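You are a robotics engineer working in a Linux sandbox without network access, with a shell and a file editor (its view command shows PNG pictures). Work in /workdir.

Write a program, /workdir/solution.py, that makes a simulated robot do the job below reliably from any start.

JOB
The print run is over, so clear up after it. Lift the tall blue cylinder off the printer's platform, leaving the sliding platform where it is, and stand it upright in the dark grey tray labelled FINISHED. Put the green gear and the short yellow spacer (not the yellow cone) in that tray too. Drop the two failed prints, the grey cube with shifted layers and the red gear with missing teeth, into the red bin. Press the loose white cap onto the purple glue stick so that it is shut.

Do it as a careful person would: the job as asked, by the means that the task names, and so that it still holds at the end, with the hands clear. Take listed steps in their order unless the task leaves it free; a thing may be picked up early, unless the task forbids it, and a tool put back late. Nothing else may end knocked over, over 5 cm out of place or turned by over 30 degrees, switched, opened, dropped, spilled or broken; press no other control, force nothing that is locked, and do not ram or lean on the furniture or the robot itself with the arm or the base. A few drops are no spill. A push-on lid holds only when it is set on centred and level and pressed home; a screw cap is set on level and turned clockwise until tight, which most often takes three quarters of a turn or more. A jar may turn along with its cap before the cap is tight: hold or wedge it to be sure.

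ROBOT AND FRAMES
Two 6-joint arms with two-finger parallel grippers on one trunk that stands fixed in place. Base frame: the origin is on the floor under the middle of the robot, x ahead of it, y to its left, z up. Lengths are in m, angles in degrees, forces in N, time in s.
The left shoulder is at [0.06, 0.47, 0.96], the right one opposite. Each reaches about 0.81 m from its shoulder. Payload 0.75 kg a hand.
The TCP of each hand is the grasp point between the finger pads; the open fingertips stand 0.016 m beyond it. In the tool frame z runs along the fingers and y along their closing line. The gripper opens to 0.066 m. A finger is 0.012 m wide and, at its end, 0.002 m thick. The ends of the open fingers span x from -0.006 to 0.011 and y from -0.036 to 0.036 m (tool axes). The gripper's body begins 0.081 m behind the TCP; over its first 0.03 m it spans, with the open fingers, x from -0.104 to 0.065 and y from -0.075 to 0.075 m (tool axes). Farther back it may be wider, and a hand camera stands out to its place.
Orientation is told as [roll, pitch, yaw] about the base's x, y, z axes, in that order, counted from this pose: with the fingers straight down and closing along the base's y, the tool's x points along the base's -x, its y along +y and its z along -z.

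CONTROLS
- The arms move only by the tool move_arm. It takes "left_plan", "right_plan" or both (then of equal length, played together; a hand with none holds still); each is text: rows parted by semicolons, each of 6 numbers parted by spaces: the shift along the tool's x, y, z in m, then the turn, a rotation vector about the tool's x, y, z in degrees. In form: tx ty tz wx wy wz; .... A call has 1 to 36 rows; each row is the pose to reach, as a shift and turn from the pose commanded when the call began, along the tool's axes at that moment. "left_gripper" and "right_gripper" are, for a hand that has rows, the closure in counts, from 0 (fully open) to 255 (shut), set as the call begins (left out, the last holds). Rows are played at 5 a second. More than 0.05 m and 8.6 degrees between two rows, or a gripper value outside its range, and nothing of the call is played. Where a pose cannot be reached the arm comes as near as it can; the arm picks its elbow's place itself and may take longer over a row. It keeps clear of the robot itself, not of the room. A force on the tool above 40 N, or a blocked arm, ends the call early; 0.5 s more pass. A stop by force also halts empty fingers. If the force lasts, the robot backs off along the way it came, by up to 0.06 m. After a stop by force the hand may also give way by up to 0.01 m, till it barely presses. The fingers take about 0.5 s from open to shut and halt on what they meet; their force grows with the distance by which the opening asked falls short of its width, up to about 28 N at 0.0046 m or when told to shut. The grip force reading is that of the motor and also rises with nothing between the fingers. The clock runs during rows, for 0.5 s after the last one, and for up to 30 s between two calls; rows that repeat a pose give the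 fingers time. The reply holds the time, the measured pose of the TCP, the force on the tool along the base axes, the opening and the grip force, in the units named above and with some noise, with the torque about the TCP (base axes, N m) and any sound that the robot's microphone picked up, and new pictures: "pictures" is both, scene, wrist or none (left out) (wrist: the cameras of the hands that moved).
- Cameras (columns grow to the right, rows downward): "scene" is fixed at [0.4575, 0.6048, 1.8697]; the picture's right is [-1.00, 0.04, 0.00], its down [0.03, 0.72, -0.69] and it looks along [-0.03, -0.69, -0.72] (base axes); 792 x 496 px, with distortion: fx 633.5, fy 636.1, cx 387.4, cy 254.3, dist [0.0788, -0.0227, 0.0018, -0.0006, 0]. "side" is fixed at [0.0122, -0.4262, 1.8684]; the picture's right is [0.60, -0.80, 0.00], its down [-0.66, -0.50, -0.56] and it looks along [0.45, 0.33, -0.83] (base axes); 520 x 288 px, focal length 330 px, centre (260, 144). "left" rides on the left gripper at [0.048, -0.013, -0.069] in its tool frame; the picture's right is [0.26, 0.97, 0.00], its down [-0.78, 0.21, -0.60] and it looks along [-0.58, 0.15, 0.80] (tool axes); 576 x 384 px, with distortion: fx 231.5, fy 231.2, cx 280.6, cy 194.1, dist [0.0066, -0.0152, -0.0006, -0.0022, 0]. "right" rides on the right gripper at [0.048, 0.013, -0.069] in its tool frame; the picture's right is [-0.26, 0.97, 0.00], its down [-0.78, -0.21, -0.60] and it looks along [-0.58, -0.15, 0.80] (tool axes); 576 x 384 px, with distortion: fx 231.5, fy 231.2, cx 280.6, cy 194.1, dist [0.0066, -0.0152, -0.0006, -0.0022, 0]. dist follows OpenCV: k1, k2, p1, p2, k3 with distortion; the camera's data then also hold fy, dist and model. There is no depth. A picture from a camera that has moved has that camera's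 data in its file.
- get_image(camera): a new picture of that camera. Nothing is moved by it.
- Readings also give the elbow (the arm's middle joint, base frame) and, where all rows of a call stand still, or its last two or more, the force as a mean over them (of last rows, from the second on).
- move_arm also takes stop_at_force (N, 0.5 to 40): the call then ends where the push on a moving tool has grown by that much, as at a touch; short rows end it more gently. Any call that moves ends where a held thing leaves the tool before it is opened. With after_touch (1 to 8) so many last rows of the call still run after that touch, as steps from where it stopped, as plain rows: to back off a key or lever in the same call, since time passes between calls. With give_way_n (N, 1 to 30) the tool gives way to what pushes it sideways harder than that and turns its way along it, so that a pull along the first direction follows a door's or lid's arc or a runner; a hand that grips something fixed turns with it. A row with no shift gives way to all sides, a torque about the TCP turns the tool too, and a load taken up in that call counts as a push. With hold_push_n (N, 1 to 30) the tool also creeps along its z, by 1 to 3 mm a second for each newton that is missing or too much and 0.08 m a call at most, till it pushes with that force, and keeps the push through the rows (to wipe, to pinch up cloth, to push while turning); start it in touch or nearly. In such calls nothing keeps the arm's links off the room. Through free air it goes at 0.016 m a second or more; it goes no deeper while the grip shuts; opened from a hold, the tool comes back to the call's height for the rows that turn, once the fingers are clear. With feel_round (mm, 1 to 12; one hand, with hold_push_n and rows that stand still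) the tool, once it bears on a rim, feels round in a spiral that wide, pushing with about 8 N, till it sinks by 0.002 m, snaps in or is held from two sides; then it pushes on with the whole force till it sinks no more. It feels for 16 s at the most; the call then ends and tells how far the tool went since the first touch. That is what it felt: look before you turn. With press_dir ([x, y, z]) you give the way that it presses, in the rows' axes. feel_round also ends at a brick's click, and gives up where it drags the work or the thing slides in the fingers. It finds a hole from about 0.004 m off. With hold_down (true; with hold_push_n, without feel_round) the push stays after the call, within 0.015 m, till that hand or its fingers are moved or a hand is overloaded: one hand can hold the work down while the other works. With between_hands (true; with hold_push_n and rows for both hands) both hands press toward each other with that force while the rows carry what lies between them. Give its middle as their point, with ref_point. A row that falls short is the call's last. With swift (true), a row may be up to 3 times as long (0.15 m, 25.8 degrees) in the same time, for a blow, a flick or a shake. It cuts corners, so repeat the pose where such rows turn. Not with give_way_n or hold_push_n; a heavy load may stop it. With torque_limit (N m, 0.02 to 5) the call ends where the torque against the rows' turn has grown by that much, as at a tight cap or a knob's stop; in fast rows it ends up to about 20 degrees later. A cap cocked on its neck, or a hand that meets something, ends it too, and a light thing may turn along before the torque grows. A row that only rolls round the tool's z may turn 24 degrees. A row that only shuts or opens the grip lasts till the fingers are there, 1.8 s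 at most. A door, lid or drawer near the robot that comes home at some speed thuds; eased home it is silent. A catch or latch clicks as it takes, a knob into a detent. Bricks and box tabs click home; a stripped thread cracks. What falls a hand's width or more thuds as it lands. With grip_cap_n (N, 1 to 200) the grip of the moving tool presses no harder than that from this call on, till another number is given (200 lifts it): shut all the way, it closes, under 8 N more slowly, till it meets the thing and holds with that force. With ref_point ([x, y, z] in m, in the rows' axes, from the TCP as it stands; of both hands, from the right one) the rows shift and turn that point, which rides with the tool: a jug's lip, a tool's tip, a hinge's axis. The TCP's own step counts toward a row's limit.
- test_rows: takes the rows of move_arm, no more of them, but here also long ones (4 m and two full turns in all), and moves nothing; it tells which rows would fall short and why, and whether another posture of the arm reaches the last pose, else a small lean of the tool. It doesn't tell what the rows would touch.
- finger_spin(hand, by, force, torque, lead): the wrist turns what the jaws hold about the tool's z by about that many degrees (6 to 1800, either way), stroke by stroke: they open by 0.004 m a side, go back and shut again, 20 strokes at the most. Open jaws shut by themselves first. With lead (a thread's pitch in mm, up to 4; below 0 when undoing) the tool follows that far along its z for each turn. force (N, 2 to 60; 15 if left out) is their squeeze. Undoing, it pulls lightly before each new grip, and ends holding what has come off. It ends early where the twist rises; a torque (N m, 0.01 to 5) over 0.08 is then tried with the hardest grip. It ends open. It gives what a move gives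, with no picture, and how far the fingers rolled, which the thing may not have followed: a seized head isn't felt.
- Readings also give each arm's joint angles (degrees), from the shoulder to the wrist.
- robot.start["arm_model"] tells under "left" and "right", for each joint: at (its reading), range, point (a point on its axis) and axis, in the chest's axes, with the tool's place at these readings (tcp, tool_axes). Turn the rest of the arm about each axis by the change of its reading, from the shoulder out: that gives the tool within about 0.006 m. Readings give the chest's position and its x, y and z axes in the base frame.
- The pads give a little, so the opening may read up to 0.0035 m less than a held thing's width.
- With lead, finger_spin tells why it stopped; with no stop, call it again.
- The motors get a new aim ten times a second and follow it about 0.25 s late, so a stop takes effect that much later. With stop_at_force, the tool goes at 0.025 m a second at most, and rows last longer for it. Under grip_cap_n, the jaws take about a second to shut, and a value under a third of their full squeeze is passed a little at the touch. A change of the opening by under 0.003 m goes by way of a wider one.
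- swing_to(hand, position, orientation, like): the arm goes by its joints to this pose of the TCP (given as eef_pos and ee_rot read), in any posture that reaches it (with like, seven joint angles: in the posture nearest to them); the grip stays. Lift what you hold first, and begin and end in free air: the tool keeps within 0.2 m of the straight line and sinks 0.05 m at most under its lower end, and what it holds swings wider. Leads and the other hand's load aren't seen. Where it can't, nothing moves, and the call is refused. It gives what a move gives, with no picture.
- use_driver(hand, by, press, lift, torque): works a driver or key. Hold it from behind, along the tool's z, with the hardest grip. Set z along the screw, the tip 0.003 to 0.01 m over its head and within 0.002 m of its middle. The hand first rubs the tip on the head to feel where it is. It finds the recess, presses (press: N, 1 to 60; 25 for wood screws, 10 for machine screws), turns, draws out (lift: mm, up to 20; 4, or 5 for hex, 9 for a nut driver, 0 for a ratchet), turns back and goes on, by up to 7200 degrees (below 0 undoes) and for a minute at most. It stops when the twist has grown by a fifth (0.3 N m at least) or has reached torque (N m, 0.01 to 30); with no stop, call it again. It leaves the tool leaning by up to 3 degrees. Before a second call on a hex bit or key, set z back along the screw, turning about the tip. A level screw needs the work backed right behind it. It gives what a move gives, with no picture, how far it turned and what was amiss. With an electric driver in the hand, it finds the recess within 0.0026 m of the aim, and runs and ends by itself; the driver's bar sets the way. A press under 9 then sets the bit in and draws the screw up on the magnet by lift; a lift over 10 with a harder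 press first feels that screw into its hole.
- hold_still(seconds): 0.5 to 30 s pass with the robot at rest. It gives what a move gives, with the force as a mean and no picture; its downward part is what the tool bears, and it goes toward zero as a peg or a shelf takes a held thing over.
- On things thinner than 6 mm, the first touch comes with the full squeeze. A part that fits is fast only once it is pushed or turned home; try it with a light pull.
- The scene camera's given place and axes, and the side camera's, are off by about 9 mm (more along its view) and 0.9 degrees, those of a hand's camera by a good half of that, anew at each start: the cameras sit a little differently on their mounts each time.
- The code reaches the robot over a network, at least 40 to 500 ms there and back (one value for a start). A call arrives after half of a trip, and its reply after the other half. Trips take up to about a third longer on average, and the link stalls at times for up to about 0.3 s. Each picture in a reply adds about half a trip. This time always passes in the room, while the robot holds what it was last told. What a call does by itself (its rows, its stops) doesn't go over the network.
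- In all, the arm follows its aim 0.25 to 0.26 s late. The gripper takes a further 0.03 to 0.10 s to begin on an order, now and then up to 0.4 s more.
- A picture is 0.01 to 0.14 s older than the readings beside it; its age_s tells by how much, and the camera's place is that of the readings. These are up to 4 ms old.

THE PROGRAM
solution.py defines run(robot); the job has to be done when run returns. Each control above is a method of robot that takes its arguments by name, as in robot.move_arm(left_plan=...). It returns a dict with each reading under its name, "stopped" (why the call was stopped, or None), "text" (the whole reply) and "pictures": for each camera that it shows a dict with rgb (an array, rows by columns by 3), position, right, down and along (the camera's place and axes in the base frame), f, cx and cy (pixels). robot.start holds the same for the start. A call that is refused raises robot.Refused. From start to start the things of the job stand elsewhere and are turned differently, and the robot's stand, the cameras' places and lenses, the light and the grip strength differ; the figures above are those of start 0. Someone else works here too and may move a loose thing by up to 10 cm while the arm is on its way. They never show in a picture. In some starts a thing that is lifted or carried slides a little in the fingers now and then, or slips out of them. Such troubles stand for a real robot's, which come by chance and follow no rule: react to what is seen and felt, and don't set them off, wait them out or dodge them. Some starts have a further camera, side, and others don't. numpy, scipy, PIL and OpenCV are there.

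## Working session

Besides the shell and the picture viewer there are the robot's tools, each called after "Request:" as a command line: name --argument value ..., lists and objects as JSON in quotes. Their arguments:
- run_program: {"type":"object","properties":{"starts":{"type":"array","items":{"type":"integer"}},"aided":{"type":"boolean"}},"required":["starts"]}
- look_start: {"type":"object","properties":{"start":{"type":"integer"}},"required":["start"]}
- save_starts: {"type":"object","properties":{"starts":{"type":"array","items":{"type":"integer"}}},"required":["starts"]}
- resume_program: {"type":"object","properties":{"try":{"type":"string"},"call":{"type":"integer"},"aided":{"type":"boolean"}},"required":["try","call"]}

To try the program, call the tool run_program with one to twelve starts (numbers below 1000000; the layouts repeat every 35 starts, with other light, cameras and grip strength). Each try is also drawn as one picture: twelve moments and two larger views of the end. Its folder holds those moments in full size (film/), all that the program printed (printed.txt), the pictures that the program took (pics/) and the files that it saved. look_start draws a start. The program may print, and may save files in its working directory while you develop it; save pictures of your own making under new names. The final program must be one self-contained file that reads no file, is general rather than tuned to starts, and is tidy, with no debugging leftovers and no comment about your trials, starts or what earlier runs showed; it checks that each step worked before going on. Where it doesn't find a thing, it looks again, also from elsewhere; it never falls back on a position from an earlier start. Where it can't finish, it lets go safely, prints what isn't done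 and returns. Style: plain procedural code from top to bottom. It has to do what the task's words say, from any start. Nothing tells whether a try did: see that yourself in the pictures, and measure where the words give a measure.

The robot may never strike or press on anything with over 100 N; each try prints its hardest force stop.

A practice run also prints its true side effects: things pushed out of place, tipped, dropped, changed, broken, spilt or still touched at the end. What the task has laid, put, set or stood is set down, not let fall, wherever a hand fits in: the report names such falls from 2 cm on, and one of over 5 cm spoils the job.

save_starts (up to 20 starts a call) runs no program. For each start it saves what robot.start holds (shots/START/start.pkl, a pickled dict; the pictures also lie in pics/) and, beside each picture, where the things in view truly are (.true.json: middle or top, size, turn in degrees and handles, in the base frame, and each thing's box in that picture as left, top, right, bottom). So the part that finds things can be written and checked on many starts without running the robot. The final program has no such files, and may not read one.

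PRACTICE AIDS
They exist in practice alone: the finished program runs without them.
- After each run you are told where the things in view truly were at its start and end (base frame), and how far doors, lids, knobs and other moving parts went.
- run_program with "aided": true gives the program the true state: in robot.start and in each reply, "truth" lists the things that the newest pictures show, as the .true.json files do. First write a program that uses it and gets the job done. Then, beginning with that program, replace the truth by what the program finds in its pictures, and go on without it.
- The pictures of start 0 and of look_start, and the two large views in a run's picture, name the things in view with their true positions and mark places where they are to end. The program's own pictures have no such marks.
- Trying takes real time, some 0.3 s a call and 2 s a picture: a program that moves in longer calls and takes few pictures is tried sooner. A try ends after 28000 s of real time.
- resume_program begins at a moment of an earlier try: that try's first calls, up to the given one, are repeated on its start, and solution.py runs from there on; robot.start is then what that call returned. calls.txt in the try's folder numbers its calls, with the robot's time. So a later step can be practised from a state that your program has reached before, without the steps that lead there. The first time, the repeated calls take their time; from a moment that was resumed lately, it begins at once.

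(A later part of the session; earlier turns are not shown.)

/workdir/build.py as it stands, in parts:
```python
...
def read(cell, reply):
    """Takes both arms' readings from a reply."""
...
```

```bash
cd /workdir && cat src/f_plan.py
```

```text
# ---------------------------------------------------------------- choosing poses and routes

PINCH = np.array([0.003, 0.0, 0.008])
ENOUGH_ROOM = 0.014
STAND_OFF = 0.065
TOPPLING = ("cylinder", "cap", "stick")


def backed(tool, distance):
    return dict(tool, at=tool["at"] - distance * tool["turn"][:, 2])


def raised(tool, height):
    return dict(tool, at=tool["at"] + height * UP)


def hand_balls(gap, load=None):
    """The hand and its load as balls in the tool frame: x, y, z, radius, and 1 where it may touch the table."""
    rail = grid([-0.009, 0.009], np.linspace(-0.062, 0.062, 9), [-0.087])
    mount = grid(np.linspace(-0.093, -0.035, 5), [-0.012, 0.012], [-0.1, -0.117])
    camera = grid([0.03, 0.05], [-0.013, 0.013], [-0.075])
    balls = [[*point, 0.015, 0] for point in np.r_[rail, mount, camera]]
    balls += [[0, 0, -back, 0.038, 0] for back in np.arange(0.11, 0.24, 0.03)]
    for back in (0, 0.006, 0.013, 0.021, 0.03, 0.04, 0.05, 0.062, 0.074, 0.086):
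        xs = np.clip([-0.004 - 0.3 * back, 0.009 + 0.22 * back], -0.023, 0.023)
        section = grid(xs, gap / 2 + np.array([0, min(0.003 + 0.44 * back, 0.024)]), [0.016 - back])
        balls += [[x, sign * y, z, 0, 1] for x, y, z in section for sign in (-1, 1)]
    if load:
        balls += [[*point, 0, 1] for point in corners(load)[::3]]
    return np.array(balls)


def obstacles(cell, without=()):
    """All that the hand must keep off, as prisms."""
    held = [cell[side]["load"]["name"] for side in SIDE if cell[side]["load"]]
    if cell["printer"] is None:
        rows = [[*PRINTER_AREA.mean(0), 0, *np.ptp(PRINTER_AREA, axis=0) / 2, 0, TABLE, 1.6]]
    else:
        x, y = cell["printer"]
        rows = [[x + 0.02, y, 0, 0.115, 0.11, 0, TABLE, PLATFORM], [x + 0.24, y + 0.05, 0, 0.2, 0.26, 0, TABLE, 1.6]]
    for name, thing in cell["things"].items():
        if name not in without and name not in held:
            rows += prisms(thing)
    return np.array(rows)


def room(tools, balls, rows):
    """For each tool pose, the least distance from the hand to an obstacle or the table."""
    points = np.array([placed(tool, balls[:, :3]) for tool in tools])
    rows = rows[prism_distances([tool["at"] for tool in tools], rows).min(0) < 0.26]
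    over_table = points[..., 2] - TABLE + balls[:, 4] * 2 * ENOUGH_ROOM
    free = np.minimum(prism_distances(points, rows).min(-1, initial=1), over_table)
    return (free - balls[:, 3]).min(1)


def best_option(side, options, balls, rows, enough=ENOUGH_ROOM):
    """Of (cost, tool poses) options, the reachable one with the most room in millimetres less its cost."""
    best = dict(merit=-np.inf, room=-np.inf, tool=None)
    for cost, tools in sorted(options, key=lambda option: option[0]):
        if 1000 * enough - cost <= best["merit"]:
            break
        postures = [posture(side, tool) for tool in tools]
        if any(angles is None for angles in postures):
            continue
        _, _, elbow, _, wrist, _ = np.min(postures, axis=0)
        cost += 0.25 * max(0, 50 - elbow) + 0.3 * max(0, 25 - wrist) * (tilt_of(tools[0]) < FLAT)
        free = min(room(tools, balls, rows).min(), enough)
        merit = 1000 * free - cost - 6000 * max(0, 0.005 - free)
        if merit > best["merit"]:
            best = dict(merit=merit, room=free, tool=tools[0], hover=tools[-1])
    return best


def opening(name):
    return min(FULL_GAP, SHAPES[name]["width"] + 0.028)


def loose_gap(name):
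    """How far the fingers open to let go: just a little, except beside what topples easily."""
    return opening(name) if name in TOPPLING else SHAPES[name]["width"] + 0.009


def yaws_toward(side, point, tilt, step=15):
    """Yaws to try at a place, each with its cost. A flat hand stays in line with its arm."""
    turns = [0] if tilt > FLAT else np.arange(-105, 106, step)
    return [(bearing(point - shoulder(side)) + by, abs(by) / 30) for by in turns]


def way_in(tool):
    """The poses that the open hand passes on its way to a grip and back."""
    return [tool, backed(tool, 0.03), backed(tool, STAND_OFF), raised(tool, 0.02)]


def choose_grip(cell, side, thing, tilt, cramped):
    """The best pose to take a thing with, for one arm and tilt. A cramped grip is higher up and may lean."""
    name, options = thing["name"], []
    tips = 0.0025 + 0.008 * np.cos(np.radians(tilt)) + 0.007 * abs(np.sin(np.radians(tilt)))
    point = thing["at"] + UP * (max(SHAPES[name]["hold"], tips) + 0.004 * cramped)
    for yaw, cost in yaws_toward(side, point, tilt, 7.5):
        if name == "cube":
            skew = (yaw - bearing(thing["turn"][:, 0]) + 45) % 180 - 45
            cost += min(abs(skew), abs(skew - 90) + 10) / 2.5
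        for sideways in (0, -12, 12) if cramped and name not in TOPPLING else [0]:
            axes = rz(yaw) @ turn([sideways, 0, 0]) @ hand_axes(0, tilt)
            options.append((cost + abs(sideways) / 3, way_in(dict(at=point - axes @ PINCH, turn=axes))))
    return best_option(side, options, hand_balls(opening(name)), obstacles(cell, [name]))


def as_load(tool, thing):
    """A thing's pose in the tool frame once the fingers have centred it and squared it to their pads."""
    held = placed(thing, UP * SHAPES[thing["name"]]["hold"])
    axes = tool["turn"].T @ thing["turn"]
    axes = aligning(axes[:, 2], axes[:, 2] * [1, 0, 1]) @ axes
    return dict(name=thing["name"], at=relative(tool, held) * [1, 0, 1] - axes[:, 2] * SHAPES[thing["name"]]["hold"], turn=axes)


def upright_at(load, point, axes):
    """The tool pose, near these axes, that stands the load upright on a point."""
    axes = aligning(axes @ load["turn"][:, 2], UP) @ axes
    return dict(at=point - axes @ load["at"], turn=axes)


def way_out(tool, goal):
    """The poses that the hand passes on its way to a goal and back. It leaves the bin on a slant, to stay in reach."""
    if goal != "bin":
        return [tool, raised(tool, HOVER[goal])]
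    rise = max(HOVER[goal], TABLE + SHAPES[goal]["height"] + HOVER[goal] - tool["at"][2])
    return [backed(raised(tool, step), step) for step in np.linspace(0, rise / (1 - tool["turn"][2, 2]), 2 + int(rise / 0.03))]


def to_shoulder(point):
    """The step from a point to the nearer shoulder."""
    return min((shoulder(side) - point for side in SIDE), key=np.linalg.norm)


def goal_spots(cell, name, goal):
    """Places for a thing's foot at a goal, and the cost of each."""
    if goal == "stick":
        return placed(cell["things"]["stick"], UP * SEATED)[None], [0]
    if name == "stick":
        toward = bearing(to_shoulder(cell["stick home"]))
        return cell["stick home"] + np.array([0.035 * rz(toward + by)[:, 0] for by in (0, -30, 30)]), [0, 2, 2]
    if goal == "table":
        spots = grid(np.arange(0.25, 0.65, 0.02), np.arange(-0.45, 0.4, 0.02), [TABLE])
        spots = spots[inside(cell["ground"], spots[:, :2])]
        gaps = prism_distances(spots + 0.01 * UP, obstacles(cell, [name])).min(1)
        boxed = np.array([any(within(box, spot) for box in boxes(cell)) for spot in spots], bool)
        return spots[~boxed], (40 * np.abs(spots[:, 1]) + 200 * np.maximum(0.08 - gaps, 0))[~boxed]
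    length, width, wall = SHAPES[goal]["walls"]
    half = np.array([length, width]) - wall - SHAPES[name]["radius"] - 0.011
    liked = np.array(LIKED_SPOTS[name])
    if goal == "tray":
        spots = grid(np.linspace(-half[0], half[0], 7), np.linspace(-half[1], half[1], 13), [0.004])
    else:
        spots = np.concatenate([grid(x + np.array([-0.012, 0, 0.012]), y - np.sign(y) * np.array([0, 0.012]),
                                     np.arange(0.02, 0.16, 0.015)) for x, y in liked])
    astray = np.linalg.norm(spots[:, None, :2] - liked, axis=2).min(1)
    return placed(cell["things"][goal], spots), 140 * astray + 70 * spots[:, 2]


def choose_release(cell, side, load, goal, earlier=None):
    """The best pose to let go of a load, upright, at a goal. Only what is dropped may be tipped for more reach."""
    tilt = np.degrees(np.arctan2(-load["turn"][0, 2], -load["turn"][2, 2]))
    spots, costs = goal_spots(cell, load["name"], goal)
    options = []
    for yaw, turn_cost in yaws_toward(side, np.mean(spots, axis=0), tilt) if len(spots) else []:
        for tipped in (0, 15, 30) if goal == "bin" else [0]:
            pose = upright_at(load, 0, hand_axes(yaw, tilt))
            swivel = turn(-tipped * rz(yaw)[:, 1])
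            for spot, cost in zip(spots, costs):
                tool = dict(at=spot + swivel @ pose["at"], turn=swivel @ pose["turn"])
                if earlier:
                    cost += min(4, 150 * np.abs(tool["at"] - earlier["at"]).max() + 10 * np.abs(tool["turn"] - earlier["turn"]).max())
                options.append((cost + turn_cost + 0.8 * tipped, way_out(tool, goal)))
    rows = obstacles(cell, [load["name"]] + ["stick"] * (goal == "stick"))
    return best_option(side, options, hand_balls(loose_gap(load["name"]), load), rows, 0.015 if goal == "bin" else 0.01)


def choose_transfer(cell, name, goal, cramped):
    """The arm and grip that suit both taking a thing and leaving it at a goal, or None."""
    thing, plans, best = cell["things"][name], [], None
    least, liked, most = TILTS.get(name, TILTS["others"])
    for side in SIDE:
        for tilt in np.arange(least, most + 1, 5):
            grip = choose_grip(cell, side, thing, tilt, cramped)
            if grip["room"] > (-0.003 if cramped else 0.003):
                plans.append(dict(grip, side=side, goal=goal, merit=grip["merit"] - abs(tilt - liked) / 12))
    for plan in sorted(plans, key=lambda plan: -plan["merit"]):
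        if best and plan["merit"] + 10 < best["merit"]:
            break
        release = choose_release(cell, plan["side"], as_load(plan["tool"], thing), goal)
        if release["room"] > 0.002 and (not best or plan["merit"] + release["merit"] > best["merit"]):
            best = dict(plan, merit=plan["merit"] + release["merit"])
    return best


def choose_plan(cell, name, tries):
    """The best transfer for a thing: straight to its goal or, if that is awkward, first to an open place on the table."""
    best, final, detour = None, GOALS.get(name, "table"), 22 + 10 * tries
    for goal, cramped, cost in ((final, False, 0), (final, True, 5), ("table", False, detour), ("table", True, detour + 5)):
        plan = choose_transfer(cell, name, goal, cramped) if not best or best["merit"] < 0 else None
        if plan and (not best or plan["merit"] - cost > best["merit"]):
            best = dict(plan, merit=plan["merit"] - cost)
    return best


def lifted(cell, side, angles, height):
    """Joint readings with the tool raised to a height, drawn in as far as the arm's reach needs."""
    tool = chain(side, angles + offsets(cell, side))
    if tool["at"][2] >= height:
        return angles
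    wrist = tool["joints"][3] - shoulder(side) + (height - tool["at"][2]) * UP
    wrist[2] = min(wrist[2], 0.46)
    wrist[:2] *= min(1, np.sqrt(0.59 ** 2 - wrist[2] ** 2) / np.linalg.norm(wrist[:2]))
    return angles_for(cell, side, dict(tool, at=tool["at"] + shoulder(side) + wrist - tool["joints"][3]), angles)


def travel(cell, side, goal):
    """Takes the hand to a pose by the lowest route that keeps clear of everything."""
    arm, end = cell[side], angles_for(cell, side, goal)
    if end is None:
        return False
    balls, rows, routes = hand_balls(arm["gap"], arm["load"]), obstacles(cell), []
    for height in (0, 1.04, 1.09, 1.14, 1.19, 1.24, 1.29):
        route = [arm["angles"], lifted(cell, side, arm["angles"], height), lifted(cell, side, end, height), end]
        steps = np.concatenate([np.linspace(a, b, int(np.abs(b - a).max() / 3) + 2) for a, b in zip(route, route[1:])])
        tools = [chain(side, angles + offsets(cell, side)) for angles in steps]
        free = room(tools, balls, rows)
        near = [free[k] - 0.003 + 0.1 * np.linalg.norm([tool["at"] - tools[k]["at"] for tool in tools], axis=1) for k in (0, -1)]
        routes.append(((free - np.minimum(np.minimum(*near), 0.03)).min(), route))
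        if routes[-1][0] >= 0:
            break
    route = max(routes, key=lambda option: option[0])[1]
    return follow(cell, side, route[1:], 0.028 if arm["load"] else 0.04)


def choose_viewpoint(cell, side, point, distance, turned=0):
    """A pose with a clear view of a place, past what the hand holds and higher than anything that is lost."""
    rows, options, load = obstacles(cell), [], cell[side]["load"]
    lost = [SHAPES[name]["height"] for name in SHAPES if name not in cell["things"] and name not in cell["binned"]]
    layer = [*WORK_AREA.mean(0), 0, *np.ptp(WORK_AREA, axis=0), 0, TABLE, TABLE + max(lost, default=0)]
    for ahead in np.array([[-0.2, -0.72, 1], [-0.2, 0.72, 1]] if load else [[0, 0, 1]]):
        for farther, tilt in grid([0, 0.05, 0.1], range(-10, 56, 10)):
            for yaw, _ in yaws_toward(side, point, tilt)[2:-2]:
                tool = dict(at=point - hand_axes(yaw, tilt) @ ahead * (distance + farther), turn=hand_axes(yaw, tilt))
                sight = np.linspace(placed(tool, cell[side]["mount"]["position"]), point, 30)[:-6]
                blocked = prism_distances(sight, rows).min() < 0.012
                awry = abs(yaw - bearing(point - shoulder(side)) - turned) / 15 + abs(tilt - 5) / 8
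                options.append((awry + 15 * blocked + 160 * farther, [tool]))
    return best_option(side, options, hand_balls(FULL_GAP, load), np.r_[rows, [layer]], 0.03)
```

```bash
cd /workdir && cat src/g_job.py
```

```text
# ---------------------------------------------------------------- the job

GOALS = {"cylinder": "tray", "green gear": "tray", "spacer": "tray", "cube": "bin", "red gear": "bin", "cap": "stick"}
# Where each thing is best left, in the axes of the tray or bin: apart, and along the bin's walls.
LIKED_SPOTS = {"cylinder": [(0.021, 0.051)], "green gear": [(-0.024, -0.017)], "spacer": [(0.034, -0.045)],
               "cube": [(-0.015, -0.038), (0.016, 0.04)], "red gear": [(-0.068, -0.028)]}
# The least, the liked and the most tilt of the hand; a flat hand passes under the print head.
TILTS = {"cylinder": (60, 60, 80), "stick": (60, 65, 70), "cap": (15, 30, 55), "others": (0, 20, 55)}
HOVER = {"tray": 0.05, "bin": 0.025, "stick": 0.046, "table": 0.04}
SEATED = 0.068


def rest_pose(side):
    return dict(at=np.array([0.29, 0.47 * SIDE[side], 1.17]), turn=hand_axes(0, 8))


def park(cell, side):
    for _ in range(2):
        if np.linalg.norm(tool_pose(cell, side)["at"] - rest_pose(side)["at"]) > 0.06:
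            travel(cell, side, rest_pose(side))


def take_turn(cell, side):
    """Gets the other arm out of this one's way."""
    cell["busy"] = side
    park(cell, "left" if side == "right" else "right")


def survey(cell, side, stations):
    """Looks over the table with one hand's camera from stations (x, y, tilt) at a safe height."""
    for x, y, tilt in stations:
        at = np.array([x, y, 1.17])
        station = dict(at=at, turn=hand_axes(bearing(at - shoulder(side)) / 2, tilt))
        follow(cell, side, [angles_for(cell, side, station)])
        look(cell, side)


def get_bearings(cell):
    """Finds the things, and from them the printer and a stretch of table that things can be put down on."""
    for side in SIDE:
        swing(cell, side, posture(side, rest_pose(side)))
    survey(cell, "left", [(0.3, 0.24, 12), (0.29, 0.44, 5)])
    survey(cell, "right", [(0.28, -0.45, 8), (0.3, -0.28, 12), (0.3, -0.1, 20)])
    if not {"cylinder", "tray", "bin"} <= set(cell["things"]):
        survey(cell, "right", [(0.36, -0.05, 30), (0.38, -0.2, 25), (0.38, -0.35, 20), (0.36, -0.5, 15)])
    if "cylinder" in cell["things"]:
        cell["printer"] = cell["things"]["cylinder"]["at"][:2]
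    feet = [thing["at"][:2] for name, thing in cell["things"].items() if name != "cylinder"]
    if len(feet) > 2:
        cell["ground"] = cv2.convexHull(np.float32(feet))[:, 0]


def inspect(cell, name, point, distance=0.15, turned=0):
    """Looks at a place with the better placed hand. True if the thing shows there."""
    distance += 0.05 * ("walls" in SHAPES[name])
    views = {side: choose_viewpoint(cell, side, point, distance, turned) for side in SIDE}
    side = max(views, key=lambda side: views[side]["merit"] + 4 * (side == cell["busy"]) - 10 * bool(cell[side]["load"]))
    if views[side]["room"] < 0.012:
        return False
    take_turn(cell, side)
    if cell[side]["gap"] < 0.06 and not cell[side]["load"]:
        set_gap(cell, side, FULL_GAP)
    travel(cell, side, views[side]["tool"])
    return name in look(cell, side, name)


def confirm(cell, name):
    """Whether a thing shows at or near where it was last, from one of two sides."""
    return name in cell["things"] and (inspect(cell, name, middle(cell["things"][name])) or
                                       inspect(cell, name, middle(cell["things"][name]), 0.22, 30))


def hints(cell, name, least):
    """Places where the fixed cameras see something like a thing, likeliest first."""
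    for side in SIDE:
        park(cell, side)
    fits = []
    for camera in cell["fixed"]:
        view = make_view(cell, camera, cell["robot"].get_image(camera=camera)["pictures"][camera])
        fits += [fit for fit in candidates(cell, view, name, *home_area(name), 8) if fit["sure"] > least]
    return [middle(fit) for fit in sorted(fits, key=lambda fit: -fit["sure"])[:3]]


def comb(cell, name, places):
    """Looks for a thing at one place after another, until two close pictures agree on it."""
    last = cell["things"].pop(name, None)
    for place in places:
        if inspect(cell, name, place, 0.2) and inspect(cell, name, middle(cell["things"][name])):
            return True
        cell["things"].pop(name, None)
    if last:
        believe(cell, last)
    return False


def search(cell, name):
    """Looks for a thing: where it was last, then where the fixed cameras hint, then all over the table."""
    everywhere = [np.array([x, y, TABLE]) for y in (0.05, 0.25, -0.15, -0.35, 0.45, -0.55) for x in (0.36, 0.56)]
    return confirm(cell, name) or comb(cell, name, hints(cell, name, 0.25) + everywhere)


def holds(cell, side, name):
    """Whether the fingers stand as far apart as they should on this thing."""
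    return -0.009 < cell[side]["gap"] - SHAPES[name]["width"] < (0.013 if name == "cube" else 0.007)


def still_held(cell, side):
    """Checks the grip; if the load is gone, notes where to look for it."""
    load = cell[side]["load"]
    if load and not holds(cell, side, load["name"]):
        believe(cell, held_pose(cell, side))
        cell[side]["load"] = None
    return bool(cell[side]["load"])


def close_in(cell, name, plan):
    """Brings the open hand round a thing from its stand-off, correcting by two pictures. True if it got there."""
    side, planned = plan["side"], cell["things"][name]
    for distance in (0.028, 0):
        seen = name in look(cell, side, name)
        thing = cell["things"][name]
        if not seen and (distance or not cell["unclear"].count(name)):
            cell["unclear"] += [name] * (not distance)
            return False
        tool = dict(plan["tool"], at=plan["tool"]["at"] + thing["at"] - planned["at"])
        free = room(way_in(tool), hand_balls(opening(name)), obstacles(cell, [name])).min()
        twist = abs((bearing(thing["turn"][:, 0]) - bearing(planned["turn"][:, 0]) + 90) % 180 - 90)
        if np.linalg.norm(thing["at"] - planned["at"]) > 0.015 or free < min(plan["room"] - 0.003, 0.004) or \
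                (name == "cube" and twist > 12):
            return False
        if not slide(cell, side, backed(tool, distance), None if distance else 0.002):
            return False
    return True


def pick(cell, name, tries=0):
    """Takes a thing and lifts it. Returns the plan that it was taken by, or None."""
    for _ in range(3):
        plan = choose_plan(cell, name, tries)
        if not plan:
            return None
        side = plan["side"]
        take_turn(cell, side)
        if abs(cell[side]["gap"] - opening(name)) > 0.003:
            set_gap(cell, side, opening(name))
        if travel(cell, side, backed(plan["tool"], STAND_OFF)) and close_in(cell, name, plan):
            set_gap(cell, side, 0)
            if holds(cell, side, name):
                break
            set_gap(cell, side, opening(name))
        slide(cell, side, backed(plan["tool"], STAND_OFF))
        if name not in cell["shown"]:
            return None
    else:
        return None
    tool = tool_pose(cell, side)
    cell[side]["load"] = as_load(tool, cell["things"][name])
    if slide(cell, side, raised(tool, 0.02)) and slide(cell, side, backed(raised(tool, 0.035), 0.02)):
        look(cell, side)
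    return plan if still_held(cell, side) else None


def bring_over(cell, side, goal):
    """Carries the load to above a goal and checks that the goal is still there. Returns the way to let go, or None."""
    earlier, arrived, searched = None, False, False
    for _ in range(6):
        release = choose_release(cell, side, cell[side]["load"], goal, earlier)
        if release["room"] < 0.002:
            return None
        if arrived and np.abs(release["tool"]["at"] - earlier["at"]).max() < 0.012 and \
                np.abs(release["tool"]["turn"] - earlier["turn"]).max() < 0.2:
            return release
        earlier = release["tool"]
        take_turn(cell, side)
        arrived = travel(cell, side, release["hover"])
        if not still_held(cell, side):
            return None
        if arrived and goal not in look(cell, side, goal) | {"table"} and goal not in glance(cell, goal) and not searched:
            searched, arrived = True, False
            if not search(cell, goal):
                return None
        if not still_held(cell, side):
            return None
    return None


def let_go(cell, side, away=None):
    """Opens the fingers and draws the hand away, to a given pose or else clear of what it held."""
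    thing, tool = held_pose(cell, side), tool_pose(cell, side)
    believe(cell, thing, 0.004, 0.5)
    set_gap(cell, side, loose_gap(thing["name"]))
    cell[side]["load"] = None
    if away or tilt_of(tool) > FLAT:
        slide(cell, side, away or backed(raised(tool, 0.005), 0.05))
    else:
        slide(cell, side, raised(tool, 0.04))
        slide(cell, side, backed(raised(tool, 0.04), 0.03))


def set_down(cell, side, goal):
    """Takes the load to the tray, the bin or the table and leaves it there. True if it was let go as planned."""
    for _ in range(2):
        release = bring_over(cell, side, goal) if still_held(cell, side) else None
        if not release:
            return False
        tool = release["tool"]
        if goal == "bin":
            slide(cell, side, tool, 0.005)
        elif slide(cell, side, raised(tool, 0.012), 0.004):
            slide(cell, side, raised(tool, -0.005), learn=False)
        if still_held(cell, side) and np.linalg.norm(tool_pose(cell, side)["at"] - tool["at"]) < 0.014:
            let_go(cell, side, release["hover"] if goal == "bin" else None)
            return True
    return False


def draw_stick_nearer(cell):
    """Moves a far-off stick a little, once: at full stretch the joints' friction reads as an overload."""
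    at = cell["things"]["stick"]["at"]
    if "stick home" not in cell and np.linalg.norm(to_shoulder(at)) > 0.69:
        cell["stick home"] = at
        plan = pick(cell, "stick")
        if plan and not set_down(cell, plan["side"], "table") and cell[plan["side"]]["load"]:
            lower_anyway(cell, plan["side"])
        search(cell, "stick")


def push_home(cell, side, seat):
    """Lowers the cap onto a seat and presses while it gives. Returns how far off the stick's axis it met the tip."""
    cell["heard"], touch = "", None
    for depth in (0.016, 0.009, 0.003, -0.003, -0.008, -0.013, -0.018, -0.024):
        slide(cell, side, raised(seat, depth), learn=False)
        place = held_pose(cell, side)["at"] - placed(cell["things"]["stick"], UP * SEATED)
        touch = place * [1, 1, 0] if depth >= 0.009 else touch
        if "snap" in cell["heard"] or not still_held(cell, side) or place[2] > max(0.012, depth + 0.01):
            break
    return touch


def slips_over(offsets):
    """The chance that the cap goes over the stick's tip when it is this far off."""
    return np.exp(-(np.linalg.norm(offsets, axis=-1) / 0.0016) ** 4)


def press_cap(cell, side):
    """Lines the held cap up with the stick and presses it on. True if it snapped home.

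    The cap has less play than the pictures resolve along the line of sight. So whenever it lands on the
    stick's tip, it is lifted and aimed at the likeliest of the offsets that are left.
    """
    steps = np.arange(-0.005, 0.0051, 0.0005)
    shifts = grid(steps, steps, [0])
    odds = 1 / (1 + ((shifts / [0.0025, 0.0015, 1]) ** 2).sum(1)) ** 2
    for _ in range(5):
        release = bring_over(cell, side, "stick") if still_held(cell, side) else None
        if not release:
            return False
        slide(cell, side, raised(release["tool"], 0.039), 0.0015)
        if "stick" not in look(cell, side, "stick") or not still_held(cell, side):
            continue
        seat = upright_at(cell[side]["load"], placed(cell["things"]["stick"], UP * SEATED), release["tool"]["turn"])
        if np.linalg.norm(seat["at"] - release["tool"]["at"]) > 0.008:
            continue
        aims = shifts @ rz(bearing(seat["turn"][:, 2])).T
        for _ in range(3):
            aimed_seat = dict(seat, at=seat["at"] + aims[(slips_over(aims[:, None] - aims) @ odds).argmax()])
            if not slide(cell, side, raised(aimed_seat, 0.024), 0.001):
                break
            odds *= 1 - 0.85 * slips_over(aims - push_home(cell, side, aimed_seat))
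            if "snap" in cell["heard"] and still_held(cell, side):
                slide(cell, side, aimed_seat, learn=False)
                let_go(cell, side)
                return True
            slide(cell, side, raised(aimed_seat, 0.028), learn=False)
            if not still_held(cell, side):
                return False
    return False


def is_done(cell, name):
    """Whether a thing was last seen where the job wants it."""
    thing, goal = cell["things"].get(name), cell["things"].get(GOALS[name])
    if name in cell["binned"] or not (thing and goal):
        return name in cell["binned"]
    if name == "cap":
        return cell["snapped"] and np.linalg.norm(relative(goal, thing["at"]) - UP * SEATED) < 0.008
    return within(goal, thing["at"])


def stayed_in_bin(cell, name):
    """Checks that a thing that fell over the bin shows nowhere on the table, and if so stops tracking it."""
    del cell["things"][name]
    if comb(cell, name, hints(cell, name, 0.6)) and not is_done(cell, name):
        return False
    cell["things"].pop(name, None)
    cell["binned"].append(name)
    return True


def see_to(cell, name):
    """Tries again and again to get one thing where the job wants it. True once that is confirmed."""
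    for needed in (GOALS[name], name):
        if cell["things"].get(needed, dict(trust=0))["trust"] < 0.4 and not search(cell, needed):
            return False
    for tries in range(6):
        if name == "cap":
            draw_stick_nearer(cell)
        plan = pick(cell, name, tries)
        side, goal = (plan["side"], plan["goal"]) if plan else (None, None)
        if goal == "stick":
            cell["snapped"] = press_cap(cell, side)
            if cell["snapped"]:
                return confirm(cell, name) and is_done(cell, name)
        elif goal:
            set_down(cell, side, goal)
        if side and not set_down(cell, side, "table") and cell[side]["load"]:
            return False
        if GOALS[name] == "bin" and is_done(cell, name) and stayed_in_bin(cell, name):
            return True
        if not search(cell, name):
            return False
        if is_done(cell, name):
            return True
    return False


def lower_anyway(cell, side):
    """The last resort for a load with no good place: straight down until it rests, then open."""
    tool = tool_pose(cell, side)
    for drop in np.arange(0.01, corners(held_pose(cell, side))[:, 2].min() - TABLE + 0.015, 0.01):
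        if not slide(cell, side, raised(tool, -drop), learn=False) or tool_pose(cell, side)["at"][2] > tool["at"][2] - drop + 0.014:
            break
    let_go(cell, side)


def run(robot):
    cell = set_up(robot)
    done = dict.fromkeys(GOALS, False)
    get_bearings(cell)
    for name in GOALS:
        done[name] = see_to(cell, name)
        for side in SIDE:
            if still_held(cell, side):
                lower_anyway(cell, side)
    for side in SIDE:
        park(cell, side)
    shown = glance(cell)
    for name, goal in GOALS.items():
        if goal == "tray" and done[name] and not ((name in shown or name in cell["shown"] or search(cell, name)) and is_done(cell, name)):
            done[name] = see_to(cell, name)
    for side in SIDE:
        if still_held(cell, side):
            lower_anyway(cell, side)
        park(cell, side)
    missing = [f"{name} to the {GOALS[name]}" for name in GOALS if not done[name]]
    print("Not done, or not confirmed: " + ", ".join(missing) if missing else "All done.")
```

```bash
cd /workdir && cp -r src old/src_v4 && cat tools/sub.py && cat src/*.py > /tmp/all.py && awk 'length>120 {print FILENAME": "FNR": "length": "$0}' src/*.py && cat > tools/lint.py <<'EOF'
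import ast,sys,builtins
src=open(sys.argv[1]).read();tree=ast.parse(src)
defs={}
for n in tree.body:
    if isinstance(n,ast.FunctionDef): 
        if n.name in defs: print('dup',n.name)
        defs[n.name]=n.lineno
    elif isinstance(n,ast.Assign):
        for t in n.targets:
            if isinstance(t,ast.Name): defs[t.id]=n.lineno
    elif isinstance(n,(ast.Import,ast.ImportFrom)):
        for a in n.names: defs[a.asname or a.name]=n.lineno
used=set()
for f in tree.body:
    stores={x.id for x in ast.walk(f) if isinstance(x,ast.Name) and isinstance(x.ctx,ast.Store)} if isinstance(f,ast.FunctionDef) else {x.id for c in ast.walk(f) if isinstance(c,ast.comprehension) for x in ast.walk(c.target) if isinstance(x,ast.Name)}
    args={a.arg for x in ast.walk(f) if isinstance(x,ast.arguments) for a in x.args+x.kwonlyargs+[y for y in (x.vararg,x.kwarg) if y]}
    inner={x.name for x in ast.walk(f) if isinstance(x,ast.FunctionDef) and x is not f}
    loads=[x for x in ast.walk(f) if isinstance(x,ast.Name) and isinstance(x.ctx,ast.Load)]
    ln={x.id for x in loads}
    if isinstance(f,ast.FunctionDef):
        for v in (stores|args)-ln-{'_'}: print('unused local',f.name,v)
        for v in (stores|args)&set(defs): print('shadow',f.name,v)
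    for x in loads:
        if x.id in stores|args|inner: continue
        used.add(x.id)
        if x.id in defs:
            if defs[x.id]>x.lineno: print('used before def',x.id,'in',getattr(f,'name','top'))
        elif not hasattr(builtins,x.id): print('UNDEFINED',x.id,x.lineno)
print('unused globals',set(defs)-used)
EOF
python3 tools/lint.py /tmp/all.py | sort -u
```

```text
def sub(f,*pairs):
    s=open(f).read()
    for a,b in pairs:
        assert s.count(a)==1,(f,a,s.count(a))
        s=s.replace(a,b)
    open(f,'w').write(s)
src/c_vision.py: 238: 122:     face = project(view, placed(thing, np.concatenate([top.mean(0) + k * (top - top.mean(0)) for k in (0.3, 0.6)])))[None]
src/c_vision.py: 240: 126:     plain = (sample(view["open"], ring) > 0.99) & (np.max([sample(colour_map(view, c), ring) for c in COLOURS], axis=0) < 0.5)
src/c_vision.py: 255: 135:     return shade * ramp(own[0] - other[0], 0.05, 0.04) * ramp(own[1] - other[1], 0.04, 0.03) * ramp(len(table) / plain.sum(), 0.6, 0.2)
src/e_world.py: 25: 128:     half = np.array([[0.0143, 0.0138, -0.0135], [0.0083, 0.0007, 0.0165], [-0.0018, 0.0004, 0.0158], [-0.0119, 0.003, -0.0142]])
src/e_world.py: 85: 121:     return [np.r_[root + ball, elbow + ball], np.r_[elbow + ball, wrist + ball], np.r_[wrist + ball, placed(tool, body)],
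src/e_world.py: 96: 122:         fingers = [np.vstack([f[1:3], f[1] + 1.9 * (f[0] - f[1]), f[2] + 2.2 * (f[3] - f[2]), [-0.02, 0.1 * sign, -0.05]])
src/e_world.py: 158: 127:     if name == "cap" and "stick" in cell["things"] and np.abs(at - placed(cell["things"]["stick"], UP * SEATED)).max() < 0.015:
src/e_world.py: 169: 122:     cell["spread"][slot, slot] = np.diag(np.array([doubt, doubt, 0.0005 if at[2] == TABLE else 0.001, 0.3, 0.3, 30]) ** 2)
src/e_world.py: 241: 134:             in_place = np.linalg.norm(np.subtract(*project(view, np.array([middle(fit), middle(thing)])))) < pixel_radius(view, thing)
src/e_world.py: 278: 122:     sunk = [dict(load, at=placed(load, -depth * UP)) for depth in np.arange(0, SHAPES[load["name"]]["height"] / 3, 0.007)]
src/e_world.py: 335: 121:     cell = dict(robot=robot, things={}, binned=[], unclear=[], white={}, printer=None, ground=np.zeros((0, 2)), heard="",
src/e_world.py: 341: 128:         cell[side] = dict(load=None, ways=np.zeros(6, int), learnt=np.zeros((2, 6)), album=album, mount=find_mount(album, side))
src/e_world.py: 345: 129:         cell["spread"][SLOTS[camera], SLOTS[camera]] = np.diag([0.012 ** 2] * 3 + [1.2] * 3) + 0.02 ** 2 * np.outer(along, along)
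src/f_plan.py: 116: 128:     return dict(name=thing["name"], at=relative(tool, held) * [1, 0, 1] - axes[:, 2] * SHAPES[thing["name"]]["hold"], turn=axes)
src/f_plan.py: 130: 127:     return [backed(raised(tool, step), step) for step in np.linspace(0, rise / (1 - tool["turn"][2, 2]), 2 + int(rise / 0.03))]
src/f_plan.py: 175: 134:                     cost += min(4, 150 * np.abs(tool["at"] - earlier["at"]).max() + 10 * np.abs(tool["turn"] - earlier["turn"]).max())
src/f_plan.py: 200: 122:     """The best transfer for a thing: straight to its goal or, if that is awkward, first to an open place on the table."""
src/f_plan.py: 202: 124:     for goal, cramped, cost in ((final, False, 0), (final, True, 5), ("table", False, detour), ("table", True, detour + 5)):
src/f_plan.py: 231: 129:         near = [free[k] - 0.003 + 0.1 * np.linalg.norm([tool["at"] - tools[k]["at"] for tool in tools], axis=1) for k in (0, -1)]
src/g_job.py: 59: 121:     side = max(views, key=lambda side: views[side]["merit"] + 4 * (side == cell["busy"]) - 10 * bool(cell[side]["load"]))
src/g_job.py: 180: 122:         if arrived and goal not in look(cell, side, goal) | {"table"} and goal not in glance(cell, goal) and not searched:
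src/g_job.py: 333: 132:         if not slide(cell, side, raised(tool, -drop), learn=False) or tool_pose(cell, side)["at"][2] > tool["at"][2] - drop + 0.014:
src/g_job.py: 351: 138:         if goal == "tray" and done[name] and not ((name in shown or name in cell["shown"] or search(cell, name)) and is_done(cell, name)):
shadow fade travel
shadow ramp middle
shadow slips_over offsets
shadow solve offsets
unused globals {'run'}
used before def GOALS in choose_plan
used before def HOVER in way_out
used before def LIKED_SPOTS in goal_spots
used before def PINCH in measure_load
used before def SEATED in goal_spots
used before def SEATED in resting_level
used before def SLOTS in offsets
used before def TILTS in choose_transfer
used before def fade in read
used before def held_pose in arm_outlines
used before def lower_anyway in draw_stick_nearer
```

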